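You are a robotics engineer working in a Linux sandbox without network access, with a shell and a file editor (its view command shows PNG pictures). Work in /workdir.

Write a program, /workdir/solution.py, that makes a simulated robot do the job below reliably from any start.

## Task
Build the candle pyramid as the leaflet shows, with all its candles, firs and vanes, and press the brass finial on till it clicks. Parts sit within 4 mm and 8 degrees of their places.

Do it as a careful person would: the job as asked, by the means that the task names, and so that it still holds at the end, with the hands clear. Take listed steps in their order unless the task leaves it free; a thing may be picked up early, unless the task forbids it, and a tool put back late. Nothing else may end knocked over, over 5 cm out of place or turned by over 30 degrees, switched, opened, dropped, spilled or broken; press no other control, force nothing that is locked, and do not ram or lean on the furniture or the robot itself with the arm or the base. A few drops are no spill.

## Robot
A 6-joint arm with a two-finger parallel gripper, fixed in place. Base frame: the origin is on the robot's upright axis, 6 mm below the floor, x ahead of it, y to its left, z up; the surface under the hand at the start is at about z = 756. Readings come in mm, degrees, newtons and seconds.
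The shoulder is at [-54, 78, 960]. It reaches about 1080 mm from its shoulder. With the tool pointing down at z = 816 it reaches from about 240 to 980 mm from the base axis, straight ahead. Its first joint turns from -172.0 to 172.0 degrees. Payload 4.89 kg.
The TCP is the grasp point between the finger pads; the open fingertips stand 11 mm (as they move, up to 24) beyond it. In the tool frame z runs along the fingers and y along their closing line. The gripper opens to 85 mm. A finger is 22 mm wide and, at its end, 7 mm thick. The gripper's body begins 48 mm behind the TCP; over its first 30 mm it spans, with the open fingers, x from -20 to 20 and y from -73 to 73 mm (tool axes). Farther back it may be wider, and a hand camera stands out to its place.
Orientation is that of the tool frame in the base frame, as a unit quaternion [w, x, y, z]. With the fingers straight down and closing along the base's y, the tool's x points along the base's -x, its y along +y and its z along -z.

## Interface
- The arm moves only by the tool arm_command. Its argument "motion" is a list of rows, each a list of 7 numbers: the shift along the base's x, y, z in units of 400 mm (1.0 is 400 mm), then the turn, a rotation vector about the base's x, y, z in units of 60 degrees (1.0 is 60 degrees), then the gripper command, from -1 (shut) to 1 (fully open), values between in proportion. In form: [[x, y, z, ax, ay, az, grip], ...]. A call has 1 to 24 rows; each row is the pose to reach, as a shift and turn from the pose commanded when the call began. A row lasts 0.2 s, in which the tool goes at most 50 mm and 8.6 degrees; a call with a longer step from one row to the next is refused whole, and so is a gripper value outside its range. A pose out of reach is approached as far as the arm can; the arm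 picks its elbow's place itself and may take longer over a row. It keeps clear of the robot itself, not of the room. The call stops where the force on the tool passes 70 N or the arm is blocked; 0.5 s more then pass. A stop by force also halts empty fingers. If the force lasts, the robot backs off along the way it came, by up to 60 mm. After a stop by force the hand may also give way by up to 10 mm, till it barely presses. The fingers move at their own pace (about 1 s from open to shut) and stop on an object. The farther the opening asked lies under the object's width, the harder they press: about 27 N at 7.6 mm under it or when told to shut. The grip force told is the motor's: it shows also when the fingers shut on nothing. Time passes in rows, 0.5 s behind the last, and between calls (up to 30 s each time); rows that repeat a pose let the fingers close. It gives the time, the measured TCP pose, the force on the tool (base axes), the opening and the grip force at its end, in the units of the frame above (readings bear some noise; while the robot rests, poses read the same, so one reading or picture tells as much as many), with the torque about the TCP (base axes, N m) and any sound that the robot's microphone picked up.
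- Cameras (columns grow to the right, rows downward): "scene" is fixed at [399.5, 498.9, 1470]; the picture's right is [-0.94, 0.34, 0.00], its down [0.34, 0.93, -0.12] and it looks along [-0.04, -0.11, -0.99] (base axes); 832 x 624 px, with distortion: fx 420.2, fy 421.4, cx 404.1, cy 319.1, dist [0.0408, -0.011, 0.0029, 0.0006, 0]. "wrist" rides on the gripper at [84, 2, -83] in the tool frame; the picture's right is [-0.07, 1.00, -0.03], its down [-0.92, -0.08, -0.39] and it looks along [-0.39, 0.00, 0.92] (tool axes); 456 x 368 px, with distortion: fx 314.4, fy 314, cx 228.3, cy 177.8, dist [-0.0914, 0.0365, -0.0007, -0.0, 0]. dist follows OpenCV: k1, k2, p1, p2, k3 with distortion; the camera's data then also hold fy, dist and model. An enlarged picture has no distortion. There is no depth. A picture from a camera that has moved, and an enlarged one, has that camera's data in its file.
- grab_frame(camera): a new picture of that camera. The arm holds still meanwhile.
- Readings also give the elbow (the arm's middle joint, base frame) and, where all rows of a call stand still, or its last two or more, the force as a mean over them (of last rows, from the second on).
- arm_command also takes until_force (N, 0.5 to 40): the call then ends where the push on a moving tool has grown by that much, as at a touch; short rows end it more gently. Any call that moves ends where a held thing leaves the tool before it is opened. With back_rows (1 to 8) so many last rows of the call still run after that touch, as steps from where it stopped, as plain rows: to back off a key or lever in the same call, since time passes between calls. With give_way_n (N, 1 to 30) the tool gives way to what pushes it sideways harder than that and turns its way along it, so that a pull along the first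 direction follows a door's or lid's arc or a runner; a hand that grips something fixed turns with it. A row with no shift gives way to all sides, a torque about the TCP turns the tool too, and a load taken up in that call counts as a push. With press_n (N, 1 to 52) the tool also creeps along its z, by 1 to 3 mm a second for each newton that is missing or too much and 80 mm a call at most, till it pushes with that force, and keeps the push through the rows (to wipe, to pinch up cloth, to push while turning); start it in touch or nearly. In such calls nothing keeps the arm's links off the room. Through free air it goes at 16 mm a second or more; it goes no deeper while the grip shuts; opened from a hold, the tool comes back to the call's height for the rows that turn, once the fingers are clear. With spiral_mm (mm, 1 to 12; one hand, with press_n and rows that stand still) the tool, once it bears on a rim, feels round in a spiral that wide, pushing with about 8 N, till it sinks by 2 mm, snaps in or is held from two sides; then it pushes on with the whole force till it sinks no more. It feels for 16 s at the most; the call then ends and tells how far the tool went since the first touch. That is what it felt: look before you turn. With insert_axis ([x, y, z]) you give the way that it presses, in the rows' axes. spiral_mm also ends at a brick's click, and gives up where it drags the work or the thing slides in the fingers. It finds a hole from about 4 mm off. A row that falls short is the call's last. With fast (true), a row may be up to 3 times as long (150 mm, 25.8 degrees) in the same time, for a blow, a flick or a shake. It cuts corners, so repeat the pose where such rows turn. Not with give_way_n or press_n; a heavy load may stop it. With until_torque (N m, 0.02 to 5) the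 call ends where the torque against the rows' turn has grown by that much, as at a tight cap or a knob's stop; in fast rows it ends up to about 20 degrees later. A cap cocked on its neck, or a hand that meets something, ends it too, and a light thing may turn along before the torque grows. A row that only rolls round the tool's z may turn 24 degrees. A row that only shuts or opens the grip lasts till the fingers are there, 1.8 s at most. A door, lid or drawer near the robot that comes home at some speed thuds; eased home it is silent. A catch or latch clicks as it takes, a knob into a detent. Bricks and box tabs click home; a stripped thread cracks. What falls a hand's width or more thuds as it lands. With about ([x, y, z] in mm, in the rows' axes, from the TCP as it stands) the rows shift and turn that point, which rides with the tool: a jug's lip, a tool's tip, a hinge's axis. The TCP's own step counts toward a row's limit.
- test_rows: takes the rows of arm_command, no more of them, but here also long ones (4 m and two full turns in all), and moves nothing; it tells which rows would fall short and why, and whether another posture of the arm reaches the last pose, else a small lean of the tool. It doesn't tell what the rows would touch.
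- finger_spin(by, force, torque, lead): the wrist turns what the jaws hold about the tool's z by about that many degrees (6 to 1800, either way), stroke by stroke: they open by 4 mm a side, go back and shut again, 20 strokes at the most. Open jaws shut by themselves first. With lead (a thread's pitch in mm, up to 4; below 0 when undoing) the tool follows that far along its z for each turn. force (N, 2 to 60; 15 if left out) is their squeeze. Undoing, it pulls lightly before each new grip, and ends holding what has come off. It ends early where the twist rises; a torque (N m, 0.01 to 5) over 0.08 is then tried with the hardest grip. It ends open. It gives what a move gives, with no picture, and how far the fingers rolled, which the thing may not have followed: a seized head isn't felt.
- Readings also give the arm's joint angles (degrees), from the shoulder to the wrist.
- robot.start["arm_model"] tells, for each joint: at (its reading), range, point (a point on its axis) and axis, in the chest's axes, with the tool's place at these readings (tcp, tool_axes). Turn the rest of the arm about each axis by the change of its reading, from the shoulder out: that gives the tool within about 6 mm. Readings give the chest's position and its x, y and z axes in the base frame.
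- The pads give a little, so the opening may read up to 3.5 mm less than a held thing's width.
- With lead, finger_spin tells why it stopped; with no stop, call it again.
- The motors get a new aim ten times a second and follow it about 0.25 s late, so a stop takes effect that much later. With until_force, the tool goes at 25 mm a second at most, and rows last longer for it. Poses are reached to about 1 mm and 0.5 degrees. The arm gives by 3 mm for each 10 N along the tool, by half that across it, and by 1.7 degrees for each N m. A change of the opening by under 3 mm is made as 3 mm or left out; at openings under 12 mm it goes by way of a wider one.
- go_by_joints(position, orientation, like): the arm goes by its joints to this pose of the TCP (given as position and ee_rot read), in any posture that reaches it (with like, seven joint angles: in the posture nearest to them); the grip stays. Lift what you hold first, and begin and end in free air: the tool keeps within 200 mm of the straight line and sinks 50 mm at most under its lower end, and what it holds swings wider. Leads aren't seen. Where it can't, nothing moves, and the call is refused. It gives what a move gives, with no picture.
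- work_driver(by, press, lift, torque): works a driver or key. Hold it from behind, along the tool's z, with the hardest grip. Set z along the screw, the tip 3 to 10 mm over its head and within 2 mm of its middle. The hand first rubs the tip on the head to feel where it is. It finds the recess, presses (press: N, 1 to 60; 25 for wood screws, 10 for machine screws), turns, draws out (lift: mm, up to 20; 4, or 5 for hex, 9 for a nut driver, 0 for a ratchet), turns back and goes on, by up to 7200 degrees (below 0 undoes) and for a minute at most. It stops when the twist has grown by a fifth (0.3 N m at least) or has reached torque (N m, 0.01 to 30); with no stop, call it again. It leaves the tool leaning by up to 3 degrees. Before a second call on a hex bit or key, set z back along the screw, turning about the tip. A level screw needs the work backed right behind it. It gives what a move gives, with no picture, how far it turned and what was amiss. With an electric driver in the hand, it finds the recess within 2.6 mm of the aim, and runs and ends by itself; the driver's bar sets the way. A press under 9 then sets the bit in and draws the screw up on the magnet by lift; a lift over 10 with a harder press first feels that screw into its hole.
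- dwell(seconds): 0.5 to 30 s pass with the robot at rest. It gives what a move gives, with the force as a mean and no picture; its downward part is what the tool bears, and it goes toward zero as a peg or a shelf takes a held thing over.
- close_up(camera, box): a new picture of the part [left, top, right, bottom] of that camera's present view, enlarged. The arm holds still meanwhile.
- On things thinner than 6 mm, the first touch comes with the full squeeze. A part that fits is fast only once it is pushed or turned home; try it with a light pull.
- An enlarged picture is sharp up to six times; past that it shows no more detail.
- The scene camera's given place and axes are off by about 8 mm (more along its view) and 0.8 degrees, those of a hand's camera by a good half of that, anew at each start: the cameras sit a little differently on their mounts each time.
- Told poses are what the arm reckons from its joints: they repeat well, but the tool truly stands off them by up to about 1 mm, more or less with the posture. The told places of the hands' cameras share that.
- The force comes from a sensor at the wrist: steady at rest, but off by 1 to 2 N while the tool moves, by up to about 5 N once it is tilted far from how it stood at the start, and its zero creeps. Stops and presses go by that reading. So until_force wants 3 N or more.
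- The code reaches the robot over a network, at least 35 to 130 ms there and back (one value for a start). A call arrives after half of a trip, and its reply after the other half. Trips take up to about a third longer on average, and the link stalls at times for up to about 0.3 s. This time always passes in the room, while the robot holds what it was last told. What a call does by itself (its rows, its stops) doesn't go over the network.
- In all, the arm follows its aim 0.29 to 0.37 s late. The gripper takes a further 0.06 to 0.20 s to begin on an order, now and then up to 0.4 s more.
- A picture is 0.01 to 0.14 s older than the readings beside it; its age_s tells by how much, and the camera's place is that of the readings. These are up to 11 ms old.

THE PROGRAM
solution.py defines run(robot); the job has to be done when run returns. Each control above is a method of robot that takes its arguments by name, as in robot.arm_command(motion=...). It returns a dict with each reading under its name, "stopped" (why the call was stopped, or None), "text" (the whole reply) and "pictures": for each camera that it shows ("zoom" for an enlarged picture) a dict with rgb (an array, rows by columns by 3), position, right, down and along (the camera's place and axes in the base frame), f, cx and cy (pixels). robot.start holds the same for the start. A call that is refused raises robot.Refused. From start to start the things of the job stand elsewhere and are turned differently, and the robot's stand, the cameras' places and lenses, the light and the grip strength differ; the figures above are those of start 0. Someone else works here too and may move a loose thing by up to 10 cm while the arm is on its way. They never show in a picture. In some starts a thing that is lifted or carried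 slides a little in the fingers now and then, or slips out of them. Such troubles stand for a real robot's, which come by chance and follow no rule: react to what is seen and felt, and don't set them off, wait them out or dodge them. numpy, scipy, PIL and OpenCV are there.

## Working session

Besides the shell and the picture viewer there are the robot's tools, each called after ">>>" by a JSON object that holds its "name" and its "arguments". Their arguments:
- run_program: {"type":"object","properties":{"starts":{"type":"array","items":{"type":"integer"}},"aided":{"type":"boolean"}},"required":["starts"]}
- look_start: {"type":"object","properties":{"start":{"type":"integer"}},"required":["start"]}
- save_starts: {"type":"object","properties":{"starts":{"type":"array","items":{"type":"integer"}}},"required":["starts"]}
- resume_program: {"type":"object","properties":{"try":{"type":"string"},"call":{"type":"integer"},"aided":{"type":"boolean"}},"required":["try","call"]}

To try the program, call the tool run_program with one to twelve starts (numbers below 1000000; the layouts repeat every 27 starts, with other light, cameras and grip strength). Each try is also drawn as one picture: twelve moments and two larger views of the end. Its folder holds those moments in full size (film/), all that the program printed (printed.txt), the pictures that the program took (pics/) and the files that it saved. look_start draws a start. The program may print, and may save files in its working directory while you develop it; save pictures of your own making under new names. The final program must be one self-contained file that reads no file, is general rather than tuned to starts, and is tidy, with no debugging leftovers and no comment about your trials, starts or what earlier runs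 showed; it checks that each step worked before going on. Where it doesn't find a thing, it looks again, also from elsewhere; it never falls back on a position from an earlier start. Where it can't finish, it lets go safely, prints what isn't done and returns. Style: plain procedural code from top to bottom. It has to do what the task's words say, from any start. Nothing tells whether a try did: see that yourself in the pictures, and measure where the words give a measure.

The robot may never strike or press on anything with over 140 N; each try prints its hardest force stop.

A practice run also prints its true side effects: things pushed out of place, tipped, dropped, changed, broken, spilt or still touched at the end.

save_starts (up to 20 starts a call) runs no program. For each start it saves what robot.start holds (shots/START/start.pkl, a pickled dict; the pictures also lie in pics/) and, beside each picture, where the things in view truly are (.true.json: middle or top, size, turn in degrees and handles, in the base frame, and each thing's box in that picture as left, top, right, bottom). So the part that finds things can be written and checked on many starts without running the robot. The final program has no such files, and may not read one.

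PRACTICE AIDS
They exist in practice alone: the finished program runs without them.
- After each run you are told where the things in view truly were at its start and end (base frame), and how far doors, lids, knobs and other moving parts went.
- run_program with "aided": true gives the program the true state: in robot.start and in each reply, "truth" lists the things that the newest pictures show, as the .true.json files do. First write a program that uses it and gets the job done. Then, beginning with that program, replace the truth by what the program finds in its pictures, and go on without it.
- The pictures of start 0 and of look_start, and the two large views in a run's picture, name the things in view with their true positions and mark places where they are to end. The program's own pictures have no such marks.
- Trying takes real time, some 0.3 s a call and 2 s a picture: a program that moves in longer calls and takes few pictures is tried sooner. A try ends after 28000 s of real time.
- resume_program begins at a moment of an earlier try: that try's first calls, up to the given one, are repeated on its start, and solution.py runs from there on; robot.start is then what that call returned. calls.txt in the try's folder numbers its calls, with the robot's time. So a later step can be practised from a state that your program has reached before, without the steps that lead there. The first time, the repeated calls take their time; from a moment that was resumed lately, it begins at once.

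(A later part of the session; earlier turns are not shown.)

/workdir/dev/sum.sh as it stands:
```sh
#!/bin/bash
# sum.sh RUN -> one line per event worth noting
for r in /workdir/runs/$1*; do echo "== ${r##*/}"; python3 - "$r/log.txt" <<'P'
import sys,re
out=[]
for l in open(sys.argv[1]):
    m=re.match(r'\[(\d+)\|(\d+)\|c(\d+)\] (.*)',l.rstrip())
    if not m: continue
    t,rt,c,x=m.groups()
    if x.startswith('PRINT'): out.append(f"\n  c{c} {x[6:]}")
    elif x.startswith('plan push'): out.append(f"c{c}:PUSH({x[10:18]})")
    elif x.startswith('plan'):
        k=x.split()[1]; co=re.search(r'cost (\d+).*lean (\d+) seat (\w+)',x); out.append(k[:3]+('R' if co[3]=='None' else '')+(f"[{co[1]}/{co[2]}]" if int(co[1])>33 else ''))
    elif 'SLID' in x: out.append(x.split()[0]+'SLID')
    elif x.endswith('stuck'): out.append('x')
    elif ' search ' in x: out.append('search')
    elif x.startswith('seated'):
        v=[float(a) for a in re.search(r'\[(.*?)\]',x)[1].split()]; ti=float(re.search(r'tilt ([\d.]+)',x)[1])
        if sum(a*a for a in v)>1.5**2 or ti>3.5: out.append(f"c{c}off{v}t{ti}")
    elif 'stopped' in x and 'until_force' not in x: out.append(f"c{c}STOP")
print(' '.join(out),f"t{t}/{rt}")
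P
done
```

>>> {"name": "run_program", "arguments": {"starts": [189,193,194,195,196,197,198,199,200,202,209,214]}}

```text
start 189: the program ran to its end; ended at 1551 s after 1013 calls; force stops 0; side effects: none; picture: runs/019_start189/film.png
truly, at the start (base frame, mm): red pyramid candle middle [730.0, 247.0, 799.0], turned -13.0 degrees; red pyramid candle middle [740.0, 290.0, 799.0], turned 77.0 degrees; red pyramid candle middle [750.0, 333.0, 799.0], turned 96.0 degrees; red pyramid candle middle [759.0, 376.0, 799.0], turned 151.0 degrees; white turntable middle [416.0, 277.0, 780.0], turned -107.0 degrees; green peg fir middle [723.0, 352.0, 790.0], turned -69.0 degrees; green peg fir middle [778.0, 179.0, 782.0], turned -173.0 degrees; green peg fir middle [890.0, 264.0, 782.0], turned -114.0 degrees; pyramid shaft middle [799.0, 231.0, 831.0], turned 144.0 degrees; turned pillar middle [812.0, 286.0, 825.0], turned -13.0 degrees; turned pillar middle [804.0, 359.0, 825.0], turned -84.0 degrees; pyramid crossbar middle [837.0, 463.0, 770.0], turned 85.0 degrees; vane hub middle [535.0, 257.0, 771.0], turned 120.0 degrees; pyramid vane middle [284.0, 342.0, 777.0], turned 167.0 degrees; pyramid vane middle [295.0, 388.0, 777.0], turned 167.0 degrees; pyramid vane middle [305.0, 434.0, 777.0], turned 167.0 degrees
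truly, at the end (base frame, mm): red pyramid candle middle [634.0, 381.0, 816.0], turned -6.0 degrees; red pyramid candle middle [462.0, 420.0, 816.0], turned 78.0 degrees; red pyramid candle middle [481.0, 508.0, 816.0], turned 134.0 degrees; red pyramid candle middle [654.0, 470.0, 816.0], turned -123.0 degrees; white turntable middle [558.0, 445.0, 800.0], turned -132.0 degrees; green peg fir middle [548.0, 476.0, 811.0], turned 58.0 degrees; green peg fir middle [536.0, 420.0, 810.0], turned -157.0 degrees; green peg fir middle [590.0, 438.0, 811.0], turned -161.0 degrees; pyramid shaft middle [558.0, 445.0, 866.0], turned 137.0 degrees; turned pillar middle [620.0, 431.0, 828.0], turned 7.0 degrees; turned pillar middle [495.0, 459.0, 828.0], turned -69.0 degrees; pyramid crossbar middle [558.0, 445.0, 881.0], turned -13.0 degrees; vane hub middle [558.0, 444.0, 914.0], turned 109.0 degrees; pyramid vane middle [578.0, 384.0, 921.0], turned -71.0 degrees; pyramid vane middle [537.0, 505.0, 922.0], turned 109.0 degrees; pyramid vane middle [496.0, 457.0, 921.0], turned 169.0 degrees
Setback: a finial slipped out of the fingers.
Setback: the finial can't be taken where it is.
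Setback: the fingers did not close on the finial as they should.
Setback: the finial can't be taken where it is.
Setback: the finial can't be taken where it is.
Setback: a finial is not where it was.
The pyramid is built.

start 193: the program ran to its end; ended at 2144 s after 1236 calls; force stops 0; side effects: none; picture: runs/019_start193/film.png
truly, at the start (base frame, mm): red pyramid candle middle [754.0, 363.0, 792.0], turned -178.0 degrees; red pyramid candle middle [759.0, 429.0, 792.0], turned -141.0 degrees; red pyramid candle middle [766.0, 473.0, 792.0], turned -9.0 degrees; red pyramid candle middle [773.0, 517.0, 792.0], turned 74.0 degrees; white turntable middle [440.0, 466.0, 773.0], turned -16.0 degrees; green peg fir middle [908.0, 419.0, 775.0], turned 85.0 degrees; green peg fir middle [897.0, 351.0, 775.0], turned 47.0 degrees; green peg fir middle [650.0, 333.0, 775.0], turned 64.0 degrees; pyramid shaft middle [794.0, 368.0, 825.0], turned -153.0 degrees; turned pillar middle [831.0, 430.0, 818.0], turned -9.0 degrees; turned pillar middle [840.0, 486.0, 818.0], turned -9.0 degrees; pyramid crossbar middle [805.0, 603.0, 762.0], turned -24.0 degrees; vane hub middle [561.0, 409.0, 764.0], turned -17.0 degrees; pyramid vane middle [297.0, 450.0, 770.0], turned 171.0 degrees; pyramid vane middle [304.0, 497.0, 770.0], turned 171.0 degrees; pyramid vane middle [312.0, 544.0, 770.0], turned 171.0 degrees
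truly, at the end (base frame, mm): red pyramid candle middle [660.0, 604.0, 809.0], turned -141.0 degrees; red pyramid candle middle [470.0, 541.0, 809.0], turned -9.0 degrees; red pyramid candle middle [484.0, 631.0, 809.0], turned 81.0 degrees; white turntable middle [565.0, 572.0, 793.0], turned 39.0 degrees; green peg fir middle [591.0, 593.0, 804.0], turned -73.0 degrees; green peg fir middle [570.0, 540.0, 804.0], turned -24.0 degrees; green peg fir middle [534.0, 585.0, 804.0], turned -172.0 degrees; pyramid shaft middle [614.0, 532.0, 801.0], turned -109.0 degrees; turned pillar middle [629.0, 562.0, 821.0], turned 36.0 degrees; turned pillar middle [501.0, 582.0, 821.0], turned 7.0 degrees; pyramid crossbar middle [613.0, 518.0, 807.0], turned 23.0 degrees; vane hub middle [611.0, 486.0, 818.0], turned 169.0 degrees; pyramid vane middle [663.0, 488.0, 855.0], turned 9.0 degrees; pyramid vane middle [277.0, 588.0, 762.0], turned 69.0 degrees; pyramid vane middle [598.0, 500.0, 879.0], turned 125.0 degrees; pyramid vane middle [550.0, 488.0, 838.0], turned 171.0 degrees
Setback: the vane sits too badly in the fingers to be placed.
Setback: a vane slipped out of the fingers.
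Setback: the vane is not in its place.
Setback: the vane is not in its place.
Setback: the vane is not in its place.
Setback: the vane is not in its place.
Setback: the vane's seat is not where it was.
Setback: the vane can't be made out in the fingers.
Setback: the vane's seat is not where it was.
Setback: the vane's seat is not where it was.
Not done: vane, finial.

start 194: the program ran to its end; ended at 2604 s after 1800 calls; force stops 0; side effects: none; picture: runs/019_start194/film.png
truly, at the start (base frame, mm): red pyramid candle middle [754.0, 296.0, 796.0], turned -65.0 degrees; red pyramid candle middle [761.0, 341.0, 796.0], turned -58.0 degrees; red pyramid candle middle [768.0, 387.0, 796.0], turned -41.0 degrees; red pyramid candle middle [757.0, 454.0, 796.0], turned 49.0 degrees; white turntable middle [431.0, 341.0, 777.0], turned -72.0 degrees; green peg fir middle [663.0, 307.0, 787.0], turned 15.0 degrees; green peg fir middle [757.0, 257.0, 787.0], turned 3.0 degrees; green peg fir middle [787.0, 223.0, 779.0], turned 72.0 degrees; pyramid shaft middle [842.0, 423.0, 830.0], turned -136.0 degrees; turned pillar middle [836.0, 342.0, 824.0], turned -16.0 degrees; turned pillar middle [827.0, 284.0, 824.0], turned -176.0 degrees; pyramid crossbar middle [799.0, 503.0, 766.0], turned -171.0 degrees; vane hub middle [556.0, 341.0, 768.0], turned -124.0 degrees; pyramid vane middle [282.0, 366.0, 774.0], turned 171.0 degrees; pyramid vane middle [289.0, 414.0, 774.0], turned 171.0 degrees; pyramid vane middle [297.0, 463.0, 774.0], turned 171.0 degrees
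truly, at the end (base frame, mm): red pyramid candle middle [464.0, 443.0, 814.0], turned -64.0 degrees; red pyramid candle middle [665.0, 494.0, 814.0], turned -66.0 degrees; red pyramid candle middle [644.0, 402.0, 814.0], turned -39.0 degrees; red pyramid candle middle [485.0, 535.0, 814.0], turned 56.0 degrees; white turntable middle [565.0, 468.0, 797.0], turned -13.0 degrees; green peg fir middle [555.0, 501.0, 808.0], turned 69.0 degrees; green peg fir middle [598.0, 460.0, 809.0], turned -72.0 degrees; green peg fir middle [541.0, 443.0, 808.0], turned 16.0 degrees; pyramid shaft middle [564.0, 468.0, 867.0], turned -122.0 degrees; turned pillar middle [499.0, 483.0, 827.0], turned -27.0 degrees; turned pillar middle [630.0, 454.0, 827.0], turned -147.0 degrees; pyramid crossbar middle [565.0, 468.0, 882.0], turned 167.0 degrees; vane hub middle [564.0, 468.0, 917.0], turned -152.0 degrees; pyramid vane middle [508.0, 503.0, 924.0], turned 148.0 degrees; pyramid vane middle [570.0, 534.0, 926.0], turned 83.0 degrees; pyramid vane middle [506.0, 437.0, 924.0], turned -152.0 degrees
Setback: the vane is not in its place.
Setback: the vane is not in its place.
Setback: the vane is not in its place.
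Setback: no vane can be found.
Setback: no vane can be found.
Setback: no vane can be found.
Setback: no vane can be found.
Setback: no vane can be found.
Setback: no vane can be found.
Setback: no vane can be found.
Setback: no vane can be found.
Not done: vane, finial.

start 195: the simulator could not run this start; take another

start 196: the program did not end by itself; ended at 56 s after 43 calls; force stops 0; side effects: none; picture: runs/019_start196/film.png
truly, at the start (base frame, mm): red pyramid candle middle [628.0, 480.0, 799.0], turned -129.0 degrees; red pyramid candle middle [592.0, 558.0, 799.0], turned -68.0 degrees; red pyramid candle middle [640.0, 578.0, 799.0], turned -62.0 degrees; red pyramid candle middle [596.0, 641.0, 799.0], turned 113.0 degrees; white turntable middle [294.0, 473.0, 780.0], turned -13.0 degrees; green peg fir middle [719.0, 632.0, 790.0], turned 131.0 degrees; green peg fir middle [514.0, 490.0, 790.0], turned -87.0 degrees; green peg fir middle [757.0, 456.0, 783.0], turned -32.0 degrees; pyramid shaft middle [662.0, 615.0, 832.0], turned 53.0 degrees; turned pillar middle [688.0, 559.0, 825.0], turned 94.0 degrees; turned pillar middle [669.0, 479.0, 825.0], turned -43.0 degrees; pyramid crossbar middle [689.0, 728.0, 770.0], turned 62.0 degrees; vane hub middle [431.0, 473.0, 772.0], turned -177.0 degrees; pyramid vane middle [160.0, 507.0, 778.0], turned 179.0 degrees; pyramid vane middle [161.0, 554.0, 778.0], turned 179.0 degrees; pyramid vane middle [161.0, 601.0, 778.0], turned 179.0 degrees
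truly, at the end (base frame, mm): red pyramid candle middle [628.0, 480.0, 799.0], turned -129.0 degrees; red pyramid candle middle [592.0, 558.0, 799.0], turned -68.0 degrees; red pyramid candle middle [640.0, 578.0, 799.0], turned -62.0 degrees; red pyramid candle middle [596.0, 641.0, 799.0], turned 113.0 degrees; white turntable middle [294.0, 473.0, 780.0], turned -13.0 degrees; green peg fir middle [719.0, 632.0, 790.0], turned 131.0 degrees; green peg fir middle [514.0, 490.0, 790.0], turned -87.0 degrees; green peg fir middle [757.0, 456.0, 783.0], turned -32.0 degrees; pyramid shaft middle [662.0, 615.0, 832.0], turned 53.0 degrees; turned pillar middle [688.0, 559.0, 825.0], turned 94.0 degrees; turned pillar middle [669.0, 479.0, 825.0], turned -43.0 degrees; pyramid crossbar middle [689.0, 728.0, 770.0], turned 62.0 degrees; vane hub middle [431.0, 473.0, 772.0], turned -177.0 degrees; pyramid vane middle [160.0, 507.0, 778.0], turned 179.0 degrees; pyramid vane middle [161.0, 554.0, 778.0], turned 179.0 degrees; pyramid vane middle [161.0, 601.0, 778.0], turned 179.0 degrees

start 197: the program ran to its end; ended at 2634 s after 1466 calls; force stops 0; side effects: pyr vane0 on the floor; picture: runs/019_start197/film.png
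truly, at the start (base frame, mm): red pyramid candle middle [731.0, 203.0, 796.0], turned 59.0 degrees; red pyramid candle middle [741.0, 246.0, 796.0], turned -13.0 degrees; red pyramid candle middle [752.0, 289.0, 796.0], turned -84.0 degrees; red pyramid candle middle [781.0, 314.0, 796.0], turned 166.0 degrees; white turntable middle [406.0, 307.0, 777.0], turned 58.0 degrees; green peg fir middle [628.0, 190.0, 787.0], turned 55.0 degrees; green peg fir middle [849.0, 253.0, 787.0], turned -70.0 degrees; green peg fir middle [643.0, 283.0, 787.0], turned -27.0 degrees; pyramid shaft middle [788.0, 233.0, 829.0], turned -151.0 degrees; turned pillar middle [774.0, 202.0, 822.0], turned -168.0 degrees; turned pillar middle [797.0, 291.0, 822.0], turned -26.0 degrees; pyramid crossbar middle [874.0, 439.0, 767.0], turned -156.0 degrees; vane hub middle [520.0, 253.0, 769.0], turned -39.0 degrees; pyramid vane middle [215.0, 261.0, 761.0], turned 143.0 degrees; pyramid vane middle [299.0, 352.0, 775.0], turned 166.0 degrees; pyramid vane middle [310.0, 397.0, 775.0], turned 166.0 degrees
truly, at the end (base frame, mm): red pyramid candle middle [488.0, 468.0, 813.0], turned 99.0 degrees; red pyramid candle middle [466.0, 381.0, 813.0], turned 78.0 degrees; red pyramid candle middle [637.0, 338.0, 813.0], turned -94.0 degrees; red pyramid candle middle [659.0, 425.0, 813.0], turned 72.0 degrees; white turntable middle [583.0, 422.0, 803.0], turned 80.0 degrees; green peg fir middle [643.0, 439.0, 800.0], turned -145.0 degrees; green peg fir middle [526.0, 396.0, 787.0], turned -142.0 degrees; green peg fir middle [611.0, 518.0, 763.0], turned -3.0 degrees; pyramid shaft middle [516.0, 278.0, 825.0], turned 119.0 degrees; turned pillar middle [501.0, 418.0, 825.0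], turned -147.0 degrees; turned pillar middle [625.0, 387.0, 825.0], turned -29.0 degrees; pyramid crossbar middle [512.0, 266.0, 789.0], turned 114.0 degrees; vane hub middle [510.0, 262.0, 777.0], turned 10.0 degrees; pyramid vane middle [330.0, -65.0, 9.0], turned 63.0 degrees; pyramid vane middle [552.0, 214.0, 776.0], turned -46.0 degrees; pyramid vane middle [448.0, 245.0, 777.0], turned -166.0 degrees
Setback: the fingers did not close on the vane as they should.
Setback: the vane is not in its place.
Setback: the vane is not in its place.
Setback: the vane is not in its place.
Setback: a vane is not where it was.
Setback: no vane can be found.
Setback: no vane can be found.
Setback: the vane's seat is not where it was.
Setback: the vane's seat is not where it was.
Setback: the vane's seat is not where it was.
Not done: vane, finial.

start 198: the program ran to its end; ended at 1356 s after 531 calls; force stops 0; side effects: none; picture: runs/019_start198/film.png
truly, at the start (base frame, mm): red pyramid candle middle [596.0, 505.0, 789.0], turned 170.0 degrees; red pyramid candle middle [584.0, 571.0, 789.0], turned -113.0 degrees; red pyramid candle middle [575.0, 615.0, 789.0], turned -113.0 degrees; red pyramid candle middle [537.0, 657.0, 789.0], turned -50.0 degrees; white turntable middle [302.0, 470.0, 770.0], turned 151.0 degrees; green peg fir middle [517.0, 452.0, 772.0], turned -146.0 degrees; green peg fir middle [710.0, 481.0, 772.0], turned 25.0 degrees; green peg fir middle [533.0, 523.0, 781.0], turned -148.0 degrees; pyramid shaft middle [664.0, 540.0, 822.0], turned -125.0 degrees; turned pillar middle [652.0, 597.0, 816.0], turned -25.0 degrees; turned pillar middle [615.0, 656.0, 816.0], turned -117.0 degrees; pyramid crossbar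 middle [644.0, 807.0, 759.0], turned 33.0 degrees; vane hub middle [397.0, 445.0, 761.0], turned -165.0 degrees; pyramid vane middle [91.0, 372.0, 756.0], turned 170.0 degrees; pyramid vane middle [128.0, 476.0, 767.0], turned -169.0 degrees; pyramid vane middle [118.0, 524.0, 767.0], turned -169.0 degrees
truly, at the end (base frame, mm): red pyramid candle middle [156.0, 735.0, 807.0], turned -174.0 degrees; red pyramid candle middle [336.0, 747.0, 807.0], turned -109.0 degrees; red pyramid candle middle [330.0, 839.0, 807.0], turned -147.0 degrees; red pyramid candle middle [149.0, 827.0, 807.0], turned -49.0 degrees; white turntable middle [243.0, 788.0, 790.0], turned 123.0 degrees; green peg fir middle [99.0, 690.0, 780.0], turned -144.0 degrees; green peg fir middle [205.0, 855.0, 779.0], turned -84.0 degrees; green peg fir middle [405.0, 601.0, 781.0], turned -159.0 degrees; pyramid shaft middle [537.0, 588.0, 822.0], turned -132.0 degrees; turned pillar middle [533.0, 655.0, 816.0], turned -41.0 degrees; turned pillar middle [539.0, 891.0, 760.0], turned 1.0 degrees; pyramid crossbar middle [641.0, 864.0, 752.0], turned -21.0 degrees; vane hub middle [266.0, 692.0, 761.0], turned -168.0 degrees; pyramid vane middle [89.0, 375.0, 752.0], turned 177.0 degrees; pyramid vane middle [-3.0, 604.0, 767.0], turned -176.0 degrees; pyramid vane middle [-7.0, 652.0, 767.0], turned -176.0 degrees
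Setback: a fir slipped out of the fingers.
Setback: the fir can't be made out in the fingers.
Setback: the fir can't be taken where it is.
Setback: the fir can't be taken where it is.
Setback: the fir can't be taken where it is.
Setback: the fir can't be taken where it is.
Setback: the fir can't be taken where it is.
Setback: the fir can't be taken where it is.
Setback: the fir can't be taken where it is.
Not done: fir, shaft, pillar, crossbar, hub, vane, finial.

start 199: the program ran to its end; ended at 1726 s after 1177 calls; force stops 0; side effects: none; picture: runs/019_start199/film.png
truly, at the start (base frame, mm): red pyramid candle middle [715.0, 433.0, 790.0], turned -7.0 degrees; red pyramid candle middle [718.0, 477.0, 790.0], turned 178.0 degrees; red pyramid candle middle [720.0, 522.0, 790.0], turned 48.0 degrees; red pyramid candle middle [723.0, 566.0, 790.0], turned -81.0 degrees; white turntable middle [389.0, 432.0, 771.0], turned -151.0 degrees; green peg fir middle [833.0, 537.0, 781.0], turned -164.0 degrees; green peg fir middle [714.0, 378.0, 774.0], turned 179.0 degrees; green peg fir middle [614.0, 444.0, 781.0], turned 32.0 degrees; pyramid shaft middle [777.0, 567.0, 823.0], turned 133.0 degrees; turned pillar middle [790.0, 485.0, 817.0], turned -161.0 degrees; turned pillar middle [786.0, 429.0, 817.0], turned -87.0 degrees; pyramid crossbar middle [834.0, 651.0, 761.0], turned 38.0 degrees; vane hub middle [509.0, 439.0, 763.0], turned -32.0 degrees; pyramid vane middle [255.0, 454.0, 769.0], turned 177.0 degrees; pyramid vane middle [258.0, 501.0, 769.0], turned 177.0 degrees; pyramid vane middle [261.0, 549.0, 769.0], turned 177.0 degrees
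truly, at the end (base frame, mm): red pyramid candle middle [598.0, 551.0, 807.0], turned 14.0 degrees; red pyramid candle middle [603.0, 642.0, 807.0], turned 179.0 degrees; red pyramid candle middle [419.0, 561.0, 807.0], turned 45.0 degrees; red pyramid candle middle [424.0, 652.0, 807.0], turned -57.0 degrees; white turntable middle [511.0, 602.0, 791.0], turned -123.0 degrees; green peg fir middle [493.0, 574.0, 802.0], turned -102.0 degrees; turned pillar middle [446.0, 605.0, 820.0], turned -149.0 degrees; turned pillar middle [575.0, 598.0, 820.0], turned -93.0 degrees; pyramid crossbar middle [511.0, 602.0, 873.0], turned -3.0 degrees; vane hub middle [512.0, 602.0, 907.0], turned 0.0 degrees; pyramid vane middle [576.0, 602.0, 914.0], turned 0.0 degrees; pyramid vane middle [544.0, 546.0, 914.0], turned -60.0 degrees; pyramid vane middle [544.0, 657.0, 914.0], turned 60.0 degrees; pyramid vane middle [480.0, 546.0, 914.0], turned -120.0 degrees; pyramid vane middle [480.0, 658.0, 914.0], turned 120.0 degrees; pyramid vane middle [448.0, 602.0, 915.0], turned 180.0 degrees
Setback: the fingers did not close on the finial as they should.
Setback: a finial is not where it was.
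Setback: a finial is not where it was.
Setback: a vane slipped out of the fingers.
Setback: the vane sits too badly in the fingers to be placed.
Setback: the vane sits too badly in the fingers to be placed.
The pyramid is built.

start 200: the program ran to its end; ended at 1530 s after 972 calls; force stops 0; side effects: none; picture: runs/019_start200/film.png
truly, at the start (base frame, mm): red pyramid candle middle [682.0, 362.0, 784.0], turned -106.0 degrees; red pyramid candle middle [659.0, 421.0, 784.0], turned 90.0 degrees; red pyramid candle middle [684.0, 454.0, 784.0], turned 46.0 degrees; red pyramid candle middle [685.0, 499.0, 784.0], turned 75.0 degrees; white turntable middle [360.0, 331.0, 765.0], turned 172.0 degrees; green peg fir middle [592.0, 325.0, 775.0], turned 60.0 degrees; green peg fir middle [574.0, 368.0, 775.0], turned 112.0 degrees; green peg fir middle [798.0, 343.0, 775.0], turned -46.0 degrees; pyramid shaft middle [780.0, 459.0, 818.0], turned 44.0 degrees; turned pillar middle [756.0, 361.0, 811.0], turned 111.0 degrees; turned pillar middle [734.0, 420.0, 811.0], turned -71.0 degrees; pyramid crossbar middle [722.0, 574.0, 754.0], turned -40.0 degrees; vane hub middle [496.0, 327.0, 756.0], turned -41.0 degrees; pyramid vane middle [211.0, 365.0, 762.0], turned 179.0 degrees; pyramid vane middle [212.0, 414.0, 762.0], turned 179.0 degrees; pyramid vane middle [212.0, 462.0, 762.0], turned 179.0 degrees
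truly, at the end (base frame, mm): red pyramid candle middle [557.0, 478.0, 802.0], turned -103.0 degrees; red pyramid candle middle [376.0, 575.0, 802.0], turned 110.0 degrees; red pyramid candle middle [374.0, 482.0, 802.0], turned -10.0 degrees; red pyramid candle middle [559.0, 572.0, 802.0], turned 89.0 degrees; white turntable middle [467.0, 527.0, 785.0], turned -120.0 degrees; green peg fir middle [450.0, 497.0, 796.0], turned 175.0 degrees; turned pillar middle [400.0, 528.0, 814.0], turned 171.0 degrees; turned pillar middle [533.0, 526.0, 814.0], turned -44.0 degrees; pyramid crossbar middle [467.0, 526.0, 869.0], turned -1.0 degrees; vane hub middle [467.0, 526.0, 904.0], turned 0.0 degrees; pyramid vane middle [402.0, 527.0, 911.0], turned 180.0 degrees; pyramid vane middle [435.0, 583.0, 911.0], turned 120.0 degrees; pyramid vane middle [500.0, 469.0, 911.0], turned -60.0 degrees; pyramid vane middle [500.0, 583.0, 911.0], turned 60.0 degrees; pyramid vane middle [533.0, 526.0, 911.0], turned 0.0 degrees; pyramid vane middle [435.0, 469.0, 911.0], turned -120.0 degrees
Setback: the vane is not in its place.
The pyramid is built.

start 202: the program ran to its end; ended at 1536 s after 957 calls; force stops 0; side effects: none; picture: runs/019_start202/film.png
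truly, at the start (base frame, mm): red pyramid candle middle [779.0, 184.0, 800.0], turned -62.0 degrees; red pyramid candle middle [790.0, 226.0, 800.0], turned -178.0 degrees; red pyramid candle middle [779.0, 281.0, 800.0], turned 101.0 degrees; red pyramid candle middle [812.0, 310.0, 800.0], turned 42.0 degrees; white turntable middle [483.0, 267.0, 782.0], turned -97.0 degrees; green peg fir middle [772.0, 115.0, 784.0], turned -65.0 degrees; green peg fir middle [634.0, 272.0, 792.0], turned -48.0 degrees; green peg fir middle [929.0, 187.0, 784.0], turned -160.0 degrees; pyramid shaft middle [838.0, 234.0, 832.0], turned -95.0 degrees; turned pillar middle [819.0, 172.0, 826.0], turned -103.0 degrees; turned pillar middle [874.0, 274.0, 826.0], turned 125.0 degrees; pyramid crossbar middle [857.0, 391.0, 772.0], turned -6.0 degrees; vane hub middle [583.0, 197.0, 774.0], turned -55.0 degrees; pyramid vane middle [343.0, 292.0, 779.0], turned 165.0 degrees; pyramid vane middle [355.0, 337.0, 779.0], turned 165.0 degrees; pyramid vane middle [367.0, 382.0, 779.0], turned 165.0 degrees
truly, at the end (base frame, mm): red pyramid candle middle [689.0, 319.0, 817.0], turned -30.0 degrees; red pyramid candle middle [542.0, 449.0, 817.0], turned -120.0 degrees; red pyramid candle middle [711.0, 406.0, 817.0], turned 99.0 degrees; red pyramid candle middle [520.0, 363.0, 817.0], turned 66.0 degrees; white turntable middle [615.0, 384.0, 801.0], turned -135.0 degrees; green peg fir middle [607.0, 415.0, 812.0], turned 29.0 degrees; green peg fir middle [593.0, 361.0, 812.0], turned 74.0 degrees; turned pillar middle [554.0, 401.0, 829.0], turned -73.0 degrees; turned pillar middle [677.0, 369.0, 829.0], turned 125.0 degrees; pyramid crossbar middle [615.0, 385.0, 881.0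], turned -14.0 degrees; vane hub middle [616.0, 384.0, 914.0], turned -14.0 degrees; pyramid vane middle [660.0, 429.0, 921.0], turned 46.0 degrees; pyramid vane middle [572.0, 340.0, 922.0], turned -134.0 degrees; pyramid vane middle [599.0, 445.0, 922.0], turned 106.0 degrees; pyramid vane middle [677.0, 369.0, 921.0], turned -14.0 degrees; pyramid vane middle [556.0, 400.0, 922.0], turned 166.0 degrees
The pyramid is built.

start 209: the program ran to its end; ended at 2842 s after 1749 calls; force stops 0; side effects: none; picture: runs/019_start209/film.png
truly, at the start (base frame, mm): red pyramid candle middle [687.0, 270.0, 793.0], turned 98.0 degrees; red pyramid candle middle [667.0, 312.0, 793.0], turned 1.0 degrees; red pyramid candle middle [704.0, 355.0, 793.0], turned 170.0 degrees; red pyramid candle middle [708.0, 420.0, 793.0], turned -150.0 degrees; white turntable middle [411.0, 333.0, 775.0], turned 37.0 degrees; green peg fir middle [763.0, 195.0, 777.0], turned -9.0 degrees; green peg fir middle [579.0, 234.0, 777.0], turned 32.0 degrees; green peg fir middle [557.0, 343.0, 785.0], turned -162.0 degrees; pyramid shaft middle [748.0, 311.0, 826.0], turned 125.0 degrees; turned pillar middle [731.0, 246.0, 819.0], turned 141.0 degrees; turned pillar middle [777.0, 365.0, 819.0], turned 1.0 degrees; pyramid crossbar middle [816.0, 502.0, 765.0], turned -153.0 degrees; vane hub middle [477.0, 258.0, 765.0], turned -44.0 degrees; pyramid vane middle [149.0, 331.0, 758.0], turned 120.0 degrees; pyramid vane middle [254.0, 398.0, 772.0], turned 169.0 degrees; pyramid vane middle [263.0, 444.0, 772.0], turned 169.0 degrees
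truly, at the end (base frame, mm): red pyramid candle middle [418.0, 434.0, 810.0], turned 149.0 degrees; red pyramid candle middle [435.0, 522.0, 810.0], turned 30.0 degrees; red pyramid candle middle [607.0, 488.0, 810.0], turned -168.0 degrees; white turntable middle [513.0, 461.0, 794.0], turned -11.0 degrees; green peg fir middle [491.0, 437.0, 805.0], turned -52.0 degrees; green peg fir middle [544.0, 455.0, 805.0], turned 30.0 degrees; green peg fir middle [502.0, 492.0, 805.0], turned -83.0 degrees; pyramid shaft middle [513.0, 462.0, 860.0], turned 144.0 degrees; turned pillar middle [574.0, 449.0, 822.0], turned 170.0 degrees; turned pillar middle [450.0, 473.0, 822.0], turned 19.0 degrees; pyramid crossbar middle [513.0, 462.0, 874.0], turned 169.0 degrees; vane hub middle [513.0, 462.0, 908.0], turned -70.0 degrees; pyramid vane middle [553.0, 510.0, 914.0], turned 50.0 degrees; pyramid vane middle [491.0, 521.0, 914.0], turned 110.0 degrees; pyramid vane middle [451.0, 473.0, 914.0], turned 170.0 degrees; pyramid vane middle [535.0, 404.0, 915.0], turned -70.0 degrees
Setback: the vane is not in its place.
Setback: no vane can be found.
Setback: no vane can be found.
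Setback: no vane can be found.
Setback: no vane can be found.
Setback: no vane can be found.
Setback: no vane can be found.
Setback: no vane can be found.
Setback: no vane can be found.
Setback: no vane can be found.
Setback: no vane can be found.
Not done: vane, finial.

start 214: the program ran to its end; ended at 2013 s after 1173 calls; force stops 0; side effects: none; picture: runs/019_start214/film.png
truly, at the start (base frame, mm): red pyramid candle middle [686.0, 518.0, 794.0], turned 123.0 degrees; red pyramid candle middle [687.0, 562.0, 794.0], turned -87.0 degrees; red pyramid candle middle [688.0, 607.0, 794.0], turned 144.0 degrees; red pyramid candle middle [690.0, 651.0, 794.0], turned 82.0 degrees; white turntable middle [344.0, 522.0, 775.0], turned -63.0 degrees; green peg fir middle [659.0, 589.0, 785.0], turned -149.0 degrees; green peg fir middle [616.0, 451.0, 778.0], turned 174.0 degrees; green peg fir middle [598.0, 572.0, 785.0], turned 17.0 degrees; pyramid shaft middle [780.0, 612.0, 827.0], turned -164.0 degrees; turned pillar middle [758.0, 573.0, 820.0], turned -129.0 degrees; turned pillar middle [757.0, 516.0, 820.0], turned -160.0 degrees; pyramid crossbar middle [768.0, 725.0, 765.0], turned -61.0 degrees; vane hub middle [533.0, 520.0, 767.0], turned -161.0 degrees; pyramid vane middle [227.0, 527.0, 773.0], turned 178.0 degrees; pyramid vane middle [229.0, 574.0, 773.0], turned 178.0 degrees; pyramid vane middle [230.0, 622.0, 773.0], turned 178.0 degrees
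truly, at the end (base frame, mm): red pyramid candle middle [390.0, 729.0, 811.0], turned 158.0 degrees; red pyramid candle middle [565.0, 633.0, 811.0], turned -85.0 degrees; red pyramid candle middle [568.0, 723.0, 811.0], turned 143.0 degrees; red pyramid candle middle [387.0, 638.0, 811.0], turned 99.0 degrees; white turntable middle [478.0, 680.0, 795.0], turned -3.0 degrees; green peg fir middle [460.0, 653.0, 806.0], turned -102.0 degrees; green peg fir middle [463.0, 710.0, 806.0], turned 121.0 degrees; turned pillar middle [542.0, 679.0, 824.0], turned -129.0 degrees; turned pillar middle [413.0, 683.0, 824.0], turned -147.0 degrees; pyramid crossbar middle [478.0, 680.0, 877.0], turned -2.0 degrees; vane hub middle [478.0, 680.0, 911.0], turned -123.0 degrees; pyramid vane middle [415.0, 683.0, 918.0], turned 177.0 degrees; pyramid vane middle [507.0, 623.0, 917.0], turned -63.0 degrees; pyramid vane middle [514.0, 733.0, 918.0], turned 57.0 degrees; pyramid vane middle [443.0, 627.0, 917.0], turned -123.0 degrees; pyramid vane middle [450.0, 737.0, 918.0], turned 117.0 degrees
Setback: a turntable is not where it was.
Setback: the vane is not in its place.
Setback: the vane is not in its place.
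Setback: the vane is not in its place.
The pyramid is built.
```

```bash
cd /workdir; dev/sum.sh 019 | grep -v "no vane can\|can't be taken where" | cut -c1-330; cat runs/019_start196/printed.txt; tail -3 runs/019_start196/calls.txt | cut -c1-200; ls runs/019_start196
```

```text
== 019_start189
can can can can tur fir fir fir sha pil pil finR[41/50] c511STOP 
  c511 Setback: a finial slipped out of the fingers. search 
  c547 Setback: the fingers did not close on the finial as they should. cro 
  c630 Setback: a finial is not where it was. search hub finR[40/50] van van van van van c922off[-0.23, -0.03, 1.07]t3.6 van c962off[-0.21, 2.99, 0.82]t3.7 fin c1003off[0.01, -0.24, 1.79]t0.1 
  c1013 The pyramid is built. t1551/2698
== 019_start193
can can can can tur fir fir fir sha pil x pil #68SLID finR[46/45] cro hub van van van van van #129SLID van #135SLID 
  c860 Setback: the vane sits too badly in the fingers to be placed. van[42/36] c884STOP 
  c884 Setback: a vane slipped out of the fingers. search c902:PUSH(vane gai) van[47/19] #147SLID c956off[-0.61, -3.77, 1.31]t3.0 
  c956 Setback: the vane is not in its place. van[38/33] #153SLID c1002off[-0.52, 3.59, 1.48]t2.7 
  c1002 Setback: the vane is not in its place. van[41/23] #161SLID c1047off[-0.56, 4.19, 1.3]t3.3 
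  c1047 Setback: the vane is not in its place. van[45/33] c1090off[-0.44, -3.4, 1.31]t2.8 
  c1090 Setback: the vane is not in its place. van[45/36] #177SLID 
  c1128 Setback: the vane's seat is not where it was. van[43/49] 
  c1149 Setback: the vane can't be made out in the fingers. van[45/42] 
  c1188 Setback: the vane's seat is not where it was. van[43/49] 
  c1228 Setback: the vane's seat is not where it was. 
  c1236 Not done: vane, finial. t2144/3426
== 019_start194
can can can can tur fir fir fir sha pil pil finR finR[44/50] cro hub van van c756off[-0.39, -0.24, 1.12]t3.7 van c800off[-0.34, -0.25, 0.93]t3.9 van c842off[-0.17, -0.21, 0.92]t3.9 van van c929off[-0.5, -3.91, 1.02]t3.3 
  c929 Setback: the vane is not in its place. van[38/33] c974off[0.59, 4.89, 1.71]t4.6 
  c974 Setback: the vane is not in its place. van[42/33] 
  c1018 Setback: the vane is not in its place. search 
  c1800 Not done: vane, finial. t2604/3490
== 019_start196
== 019_start197
can can can can #22SLID #24SLID tur fir fir fir sha pil pil finR finR[44/35] cro hub vanR[81/32] c662STOP 
  c662 Setback: the fingers did not close on the vane as they should. van van van van van vanR[77/33] van[40/36] c942off[-0.64, 4.2, 1.2]t3.1 
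  c942 Setback: the vane is not in its place. van[41/33] c988off[-0.35, 3.96, 1.2]t3.7 
  c988 Setback: the vane is not in its place. van[41/33] #166SLID 
  c1034 Setback: the vane is not in its place. search 
  c1052 Setback: a vane is not where it was. search 
  c1376 Setback: the vane's seat is not where it was. van[36/23] 
  c1415 Setback: the vane's seat is not where it was. van[42/23] 
  c1457 Setback: the vane's seat is not where it was. 
  c1466 Not done: vane, finial. t2634/3847
== 019_start198
can can can can tur fir fir #45SLID c319STOP 
  c319 Setback: a fir slipped out of the fingers. search search search search search fir 
  c433 Setback: the fir can't be made out in the fingers. search 
  c531 Not done: fir, shaft, pillar, crossbar, hub, vane, finial. t1356/3564
== 019_start199
can can #9SLID can can tur fir fir fir sha pil #65SLID pil finR 
  c506 Setback: the fingers did not close on the finial as they should. finR[56/22] finR[40/50] 
  c542 Setback: a finial is not where it was. search cro x 
  c627 Setback: a finial is not where it was. search finR finR[41/50] hub van van van c835STOP 
  c835 Setback: a vane slipped out of the fingers. search vanR[39/5] #135SLID van #141SLID 
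  c890 Setback: the vane sits too badly in the fingers to be placed. van #144SLID 
  c914 Setback: the vane sits too badly in the fingers to be placed. van van[45/19] vanR van[39/36] #171SLID van[35/36] c1118off[-0.09, 0.39, 0.8]t4.0 fin c1160off[-0.11, 0.5, 1.5]t1.2 
  c1177 The pyramid is built. t1726/2721
== 019_start200
can can can can tur fir fir fir sha pil pil finR[41/50] cro hub van[34/1] van van c751off[-0.28, 0.13, 1.05]t3.6 van van van c879off[-0.55, -3.94, 1.12]t3.3 
  c879 Setback: the vane is not in its place. van[39/33] x c928off[-0.29, 2.72, 1.01]t3.3 fin 
  c972 The pyramid is built. t1530/2335
== 019_start202
can can can can tur fir fir fir sha pil pil finR finR[41/50] cro hub van van c735off[-0.32, 0.31, 0.92]t3.6 van van #127SLID van[34/34] van c904off[-0.07, -0.22, 0.75]t3.9 fin c946off[-0.06, 0.06, 1.86]t1.2 
  c957 The pyramid is built. t1536/2301
== 019_start209
can can can can tur fir fir fir sha pil pil x x x finR[65/45] finR[40/50] cro hub van van[38/19] van #124SLID van van van #146SLID #148SLID 
  c922 Setback: the vane is not in its place. search 
  c1749 Not done: vane, finial. t2842/3770
== 019_start214
can can can can tur 
  c224 Setback: a turntable is not where it was. search tur fir fir fir sha pil pil c525:PUSH(finial g) finR finR[43/50] c592:PUSH(crossbar) c608:PUSH(crossbar) cro hub van van van van #139SLID #140SLID van van c983off[-0.65, -3.95, 1.19]t2.8 
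  c983 Setback: the vane is not in its place. van[40/23] #165SLID c1026off[-0.47, 3.76, 0.97]t3.1 
  c1026 Setback: the vane is not in its place. van[39/33] c1071off[-0.54, 3.84, 1.03]t3.3 
  c1071 Setback: the vane is not in its place. van[42/33] c1117off[-0.5, 3.05, 1.22]t3.0 fin c1159off[-0.35, -0.01, 1.95]t0.2 
  c1173 The pyramid is built. t2013/2994
41 53.5 s close_up
42 55.8 s arm_command
43 55.9 s close_up
calls.txt
film
film.png
pics
printed.txt
solution.pyTraceback (most recent call last):
  File "<stdin>", line 3, in <module>
FileNotFoundError: [Errno 2] No such file or directory: '/workdir/runs/019_start196/log.txt'
```

```bash
cd /workdir && L(){ grep -v "  mv" runs/$1*/log.txt | awk -F'[c\\]]' -v a=$2 -v b=$3 '$2>=a && $2<=b' | cut -c1-${4:-170} | sed 's/^\[[0-9]*|[0-9]*|/[/'; }; declare -f L > dev/fn.sh; echo 'M(){ cat runs/$1*/log.txt | awk -F"[c\\\\]]" -v a=$2 -v b=$3 "\$2>=a && \$2<=b" | cut -c1-${4:-190} | sed "s/^\[[0-9]*|[0-9]*|/[/"; }; export OMP_NUM_THREADS=1' >> dev/fn.sh; . dev/fn.sh; L 019_start200 800 930; echo; L 019_start209 880 925; echo; M 019_start198 296 312
```

```text
[c800] #127 fit vane 2 d[-0.01 -0.1  -0.76] r[-0.7 -0.2 -0.1] s0.84 m0.84 n101 tilt3.4 z15.8
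[c800] plan vane [-253.   74.   15.] cost 25 w 11.5 lean 3 seat 5 tip [6.3 0.  2.4]
[c803] #128 fit vane 1 d[0.1  0.13 0.01] r[-0.  0.  0.] s0.77 m0.77 n52 tilt3.4 z15.8
[c809] #129 hold d[0.14 0.03 0.13] r[-0.6 -0.  -0.1] s0.65 g-0.01 | slid d[-0.02  0.07  0.37] r[-0.5 -0.3 -0.1] s0.66 g0.03 
[c814] #130 fit hub 2 d[ 0.41 -0.31 -0.15] r[ 0.2 -0.8 -0. ] s0.67 m0.67 n107 tilt0.4 z151.4
[c816] #131 hold d[ 0.   -0.16 -0.08] r[-0.1 -0.1 -0.2] s0.65 g0.00 | slid d[ 0.04 -0.14 -0.14] r[-0.1 -0.1 -0.3] s0.65 g0.00 
[c829] insert vane [0. 0.] got [-0.2   0.05 -0.3 ]
[c836] #132 fit hub 2 d[-0.12  0.06  0.71] r[-0.7  2.8 -0.4] s0.70 m0.70 n105 tilt2.5 z152.2
[c836] #133 fit hub 2 d[-0.   -0.01 -0.02] r[-0.  0. -0.] s0.70 m0.70 n105 tilt2.5 z152.2
[c836] #134 fit vane 2 d[-0.17 -0.05 -1.1 ] r[ 0.4  3.3 -0. ] s0.79 m0.79 n101 tilt5.9 z168.5
[c836] seated vane [-0.31 -0.05  1.26] tilt 3.5 yaw -0.3
[c836] ===== vane
[c843] #135 fit vane 2 d[-0.33 -0.05 -0.53] r[-0.  -0.3  0.1] s0.83 m0.83 n101 tilt3.5 z15.9
[c843] plan vane [-253. -120.   15.] cost 26 w 11.5 lean 3 seat 4 tip [6.3 0.  2.4]
[c846] #136 fit vane 1 d[0.13 0.26 0.  ] r[-0. -0.  0.] s0.77 m0.77 n52 tilt3.5 z15.9
[c852] #137 hold d[ 0.12 -0.41 -0.11] r[-1.9 -0.3  0.2] s0.63 g-0.03 | slid d[ 0.3  -0.29 -0.2 ] r[-1.9 -0.6  0. ] s0.65 g-0.06 
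[c856] #138 fit hub 2 d[-0.41  0.04 -0.35] r[ 0.3  0.5 -0. ] s0.69 m0.69 n107 tilt3.0 z151.8
[c858] #139 hold d[-0.01 -0.41 -0.11] r[-0.2 -0.2 -0.2] s0.71 g0.07 | slid d[-0.03 -0.39 -0.11] r[-0.2 -0.2 -0.2] s0.71 g0.07 
[c872] insert vane [0. 0.] got [ 0.01 -0.22 -1.45]
[c879] #140 fit hub 2 d[0.22 0.03 0.14] r[ 0.1 -2.8 -0.7] s0.73 m0.73 n105 tilt0.3 z151.9
[c879] #141 fit hub 2 d[ 0.01 -0.01  0.01] r[ 0.   0.1 -0.3] s0.52 m0.52 n105 tilt0.3 z151.9
[c879] #142 fit vane 2 d[-0.74 11.64  2.04] r[ -0.3  -0.3 -10.3] s0.75 m0.75 n101 tilt3.0 z169.2
[c879] seated vane [-0.55 -3.94  1.12] tilt 3.3 yaw -179.7
[c879] PRINT Setback: the vane is not in its place.
[c881] ===== vane
[c887] #143 fit vane 2 d[-0.1  -0.13  0.01] r[-0.1 -0.   0. ] s0.75 m0.75 n101 tilt3.0 z169.2
[c887] plan vane [-64.  45. 165.] cost 39 w 13.1 lean 33 seat 4 tip [ 9.3  0.8 10.1]
[c890] #144 fit vane 1 d[ 0.38  0.29 -0.01] r[-0.  0.  0.] s0.79 m0.79 n50 tilt3.0 z169.2
[c897] #145 hold d[-0.13  0.27 -0.17] r[ 0.3 -0.1 -0.5] s0.40 g0.04 | slid d[-0.83  0.16 -1.17] r[ 0.2 -1.8 -0.2] s0.55 g0.09 
[c901] #146 fit hub 2 d[-0.01 -0.62 -0.8 ] r[ 0.2  1.2 -0. ] s0.65 m0.65 n108 tilt1.5 z151.1
[c903] #147 hold d[-0.13  0.17 -0.18] r[-0.1 -0.1  0.1] s0.44 g-0.00 | slid d[-3.53  0.36  0.75] r[-0.4 -4.7  0.4] s0.64 g0.16 
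[c906] insert vane [0. 0.] got [ 0.64 -0.24 12.38]
[c907] #148 stuck
[c921] insert vane [-0.4  0. ] got [-1.07  0.13  0.58]
[c928] #149 fit hub 2 d[-0.28  0.61  0.31] r[-0.4 -1.1  4.2] s0.65 m0.65 n106 tilt0.6 z151.4
[c928] #150 fit hub 2 d[ 0.01 -0.01  0.04] r[-0.1 -0.1  0.4] s0.54 m0.54 n104 tilt0.6 z151.5
[c928] #151 fit vane 2 d[-1.32 -8.49 -0.78] r[-0.1 -1.5  7.7] s0.75 m0.75 n101 tilt3.0 z168.6
[c928] seated vane [-0.29  2.72  1.01] tilt 3.3 yaw -179.2
[c928] ===== finial

[c882] #144 fit vane 2 d[-0.22 -0.36 -0.7 ] r[-0.3 -0.3  0. ] s0.82 m0.82 n101 tilt3.6 z15.9
[c882] plan vane [-241.   70.   14.] cost 29 w 11.0 lean 14 seat 0 tip [6.  0.  4.6]
[c885] #145 fit vane 1 d[-0.21 -0.29  0.  ] r[-0.  0. -0.] s0.83 m0.83 n51 tilt3.6 z15.9
[c891] #146 hold d[ 0.16 -0.3   0.11] r[ 0.3 -0.1  0. ] s0.41 g-0.10 | slid d[-5.48 -0.97 -1.5 ] r[  0.6 -18.9   0.3] s0.71 g0.11 SLID d[  0.07  -0.39 -11.2 ] r
[c896] #147 fit hub 2 d[ 0.54  0.55 -0.18] r[ 0.2 -0.1 -0. ] s0.75 m0.75 n109 tilt2.9 z151.8
[c898] #148 hold d[ 0.08 -0.07  0.06] r[ 0.3 -0.  -0.7] s0.54 g0.12 | slid d[ 0.42 -0.12 -3.2 ] r[  0.7 -17.6  -0.5] s0.69 g0.52 SLID d[ 0.42 -0.12 -3.2 ] r[  0
[c900] #149 hold d[0.02 0.02 0.02] r[-0.  0.  0.] s0.66 g0.02 | slid d[-1.02  0.04  1.51] r[0.1 0.4 0. ] s0.69 g0.08 
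[c915] insert vane [0. 0.] got [ 0.06 -0.03 -3.89]
[c922] #150 fit hub 2 d[ 1.08  0.85 -0.11] r[-0.   2.9  5.2] s0.58 m0.58 n107 tilt0.5 z151.7
[c922] #151 fit hub 2 d[-0.02  0.    0.01] r[-0.  -0.1  0.9] s0.55 m0.55 n104 tilt0.6 z151.7
[c922] #152 fit vane 2 d[-1.83 -7.19 -5.52] r[1.6 7.1 0.2] s0.18 m0.13 n99 tilt10.1 z163.4
[c922] PRINT Setback: the vane is not in its place.
[c924] ===== vane

[c299] #40 fit fir 2 d[-0.05  0.84  0.92] r[ 0.2 -0.  -0.8] s0.70 m0.88 n119 tilt0.1 z21.8
[c299] seated fir [-0.92 -0.68  0.2 ] tilt 0.1 yaw 29.3
[c299] ===== fir
[c301] #41 fit pillar 1 d[0. 0. 0.] r[0. 0. 0.] s0.00 m0.00 n0 tilt0.0 z-0.4
[c301] #42 fit shaft 1 d[0. 0. 0.] r[0. 0. 0.] s0.00 m0.00 n0 tilt0.1 z-0.1
[c305] #43 fit fir 2 d[-0.38  2.98  0.24] r[-0.2  1.1  0.3] s0.69 m0.86 n119 tilt0.6 z0.7
[c305] plan fir [ 158. -104.   27.] cost 10 w 22.1 lean 1 seat 0 tip [ 0.  0. 10.]
[c308] #44 fit fir 1 d[ 0.42 -0.    0.01] r[ 0.  0. -0.] s0.66 m0.82 n59 tilt0.6 z0.7
[c309]   mv {'until_force': 6} [533.8 527.3 804.3] e [-0.1  0.  -0. ] F [0.5 1.1 1.6] T [-0.17, 0.07, 0.05] w 29.3  
[c310]   mv {'until_force': 5} [534.  527.5 788. ] e [ 0.1  0.1 -0.3] F [0.7 0.7 2.2] T [-0.11, 0.11, 0.03] w 29.3  
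```

```bash
cd /workdir && . dev/fn.sh; M 019_start198 311 319 260; echo; M 019_start200 858 873 150; L 019_start209 891 891 300;  python3 dev/v.py 019_start209 4 400 146r 148r 152 019_start200 142
```

```text
[c313]   mv {'until_force': 8} [533.8 527.  788.1] e [ -0.1  -0.4 -22.1] F [-1.6 -1.8  1.6] T [-0.11, 0.07, 0.8] w 21.7 stopped in row 4: the force on the tool changed by as much a 
[c314]   mv {'until_force': 8} [534.2 527.3 788.3] e [  0.3  -0.1 -21.9] F [ 0.6 -0.3  1.5] T [-0.1, 0.04, 0.82] w 21.7 stopped in row 4: the force on the tool changed by as much a 
[c315]   mv {'until_force': 8} [534.  526.8 788.7] e [  0.1  -0.6 -21.5] F [0.1 0.1 1.7] T [-0.14, -0.02, 0.62] w 21.7 stopped in row 3: the force on the tool changed by as much a 
[c316] #45 hold d[0.66 0.29 0.77] r[-0.2 -1.1  0.2] s0.37 g0.05 | slid d[1.48 0.21 0.82] r[0.1 0.1 0.1] s0.77 g0.52 SLID d[1.48 0.21 0.82] r[0.1 0.1 0.1] s0.77 g0.52
[c319]   mv  [396.7 628.8 841.2] e [ 33.1 -59.3   0.6] F [ 0.8 -0.1  1.5] T [0.02, 0.1, 0.02] w 13.7 stopped in row 1: the held thing left the tool; the commande {'stopped in row 1': 'the held thing left the tool; the commanded pose is now the measured
[c319] PRINT Setback: a fir slipped out of the fingers.

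[c858] #139 hold d[-0.01 -0.41 -0.11] r[-0.2 -0.2 -0.2] s0.71 g0.07 | slid d[-0.03 -0.39 -0.11] r[-0.2 -0.2 -0.2] s0.71 g0.07 
[c859]   mv {'until_force': 5} [438.3 526.1 952. ] e [-0.1  0.1 -0.2] F [0.6 0.  1.3] T [-0.02, 0.06, 0.03] w 11.8  
[c861]   mv  [438.5 526.1 948.4] e [ 0.   0.1 -0.2] F [ 0.9 -0.4  1.9] T [0.05, 0.1, 0.02] w 11.8  
[c862]   mv  [438.3 526.2 947.4] e [-0.2  0.2  0. ] F [ 0.8 -0.2  1.3] T [0.02, 0.09, 0.02] w 11.8  
[c863]   mv  [438.4 526.  946.3] e [-0.1 -0.   0.1] F [ 0.9 -0.4  1.1] T [0.05, 0.11, 0.02] w 11.8  
[c864]   mv  [438.4 525.9 945.2] e [-0.1 -0.1  0.3] F [ 0.6 -0.7  1.4] T [0.08, 0.07, 0.01] w 11.8  
[c865]   mv  [438.6 526.1 944.3] e [0.1 0.1 0.6] F [ 0.2 -0.1  1.5] T [0.0, 0.0, 0.01] w 11.8  
[c866]   mv  [438.5 526.  942.4] e [ 0.  -0.  -0.1] F [ 0.4 -0.3  1.7] T [0.04, 0.02, 0.02] w 11.8  
[c867]   mv  [438.4 526.  941.6] e [-0.1 -0.   0.3] F [ 0.7 -0.1  1.1] T [0.02, 0.07, 0.03] w 11.8  
[c868]   mv  [438.5 526.1 940.6] e [0.  0.1 0.5] F [ 0.1 -0.7  1.5] T [0.09, 0.01, 0.02] w 11.8  
[c869]   mv  [438.4 526.2 939.6] e [-0.1  0.2  0.7] F [ 0.8 -0.1  1.7] T [0.02, 0.09, 0.02] w 11.8  
[c870]   mv  [438.4 526.2 938. ] e [-0.1  0.2  0.4] F [0.9 0.1 2.4] T [-0.04, 0.13, 0.02] w 11.8  
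[c871]   mv  [438.4 526.2 937.5] e [-0.1  0.2  1.1] F [ 0.7 -0.1  3.9] T [-0.03, 0.08, 0.02] w 11.8  
[c872]   mv  [438.4 526.2 937. ] e [-0.1  0.2  1.8] F [ 0.6 -0.1  5.8] T [-0.03, 0.06, 0.02] w 11.8  
[c872] insert vane [0. 0.] got [ 0.01 -0.22 -1.45]
[c873]   mv  [438.4 526.1 937.3] e [-0.1  0.1  0.6] F [0.7 0.  3. ] T [-0.03, 0.1, 0.02] w 11.8  
[c891] #146 hold d[ 0.16 -0.3   0.11] r[ 0.3 -0.1  0. ] s0.41 g-0.10 | slid d[-5.48 -0.97 -1.5 ] r[  0.6 -18.9   0.3] s0.71 g0.11 SLID d[  0.07  -0.39 -11.2 ] r[ -0.1 -17.    0.8] s0.49 g0.31
```

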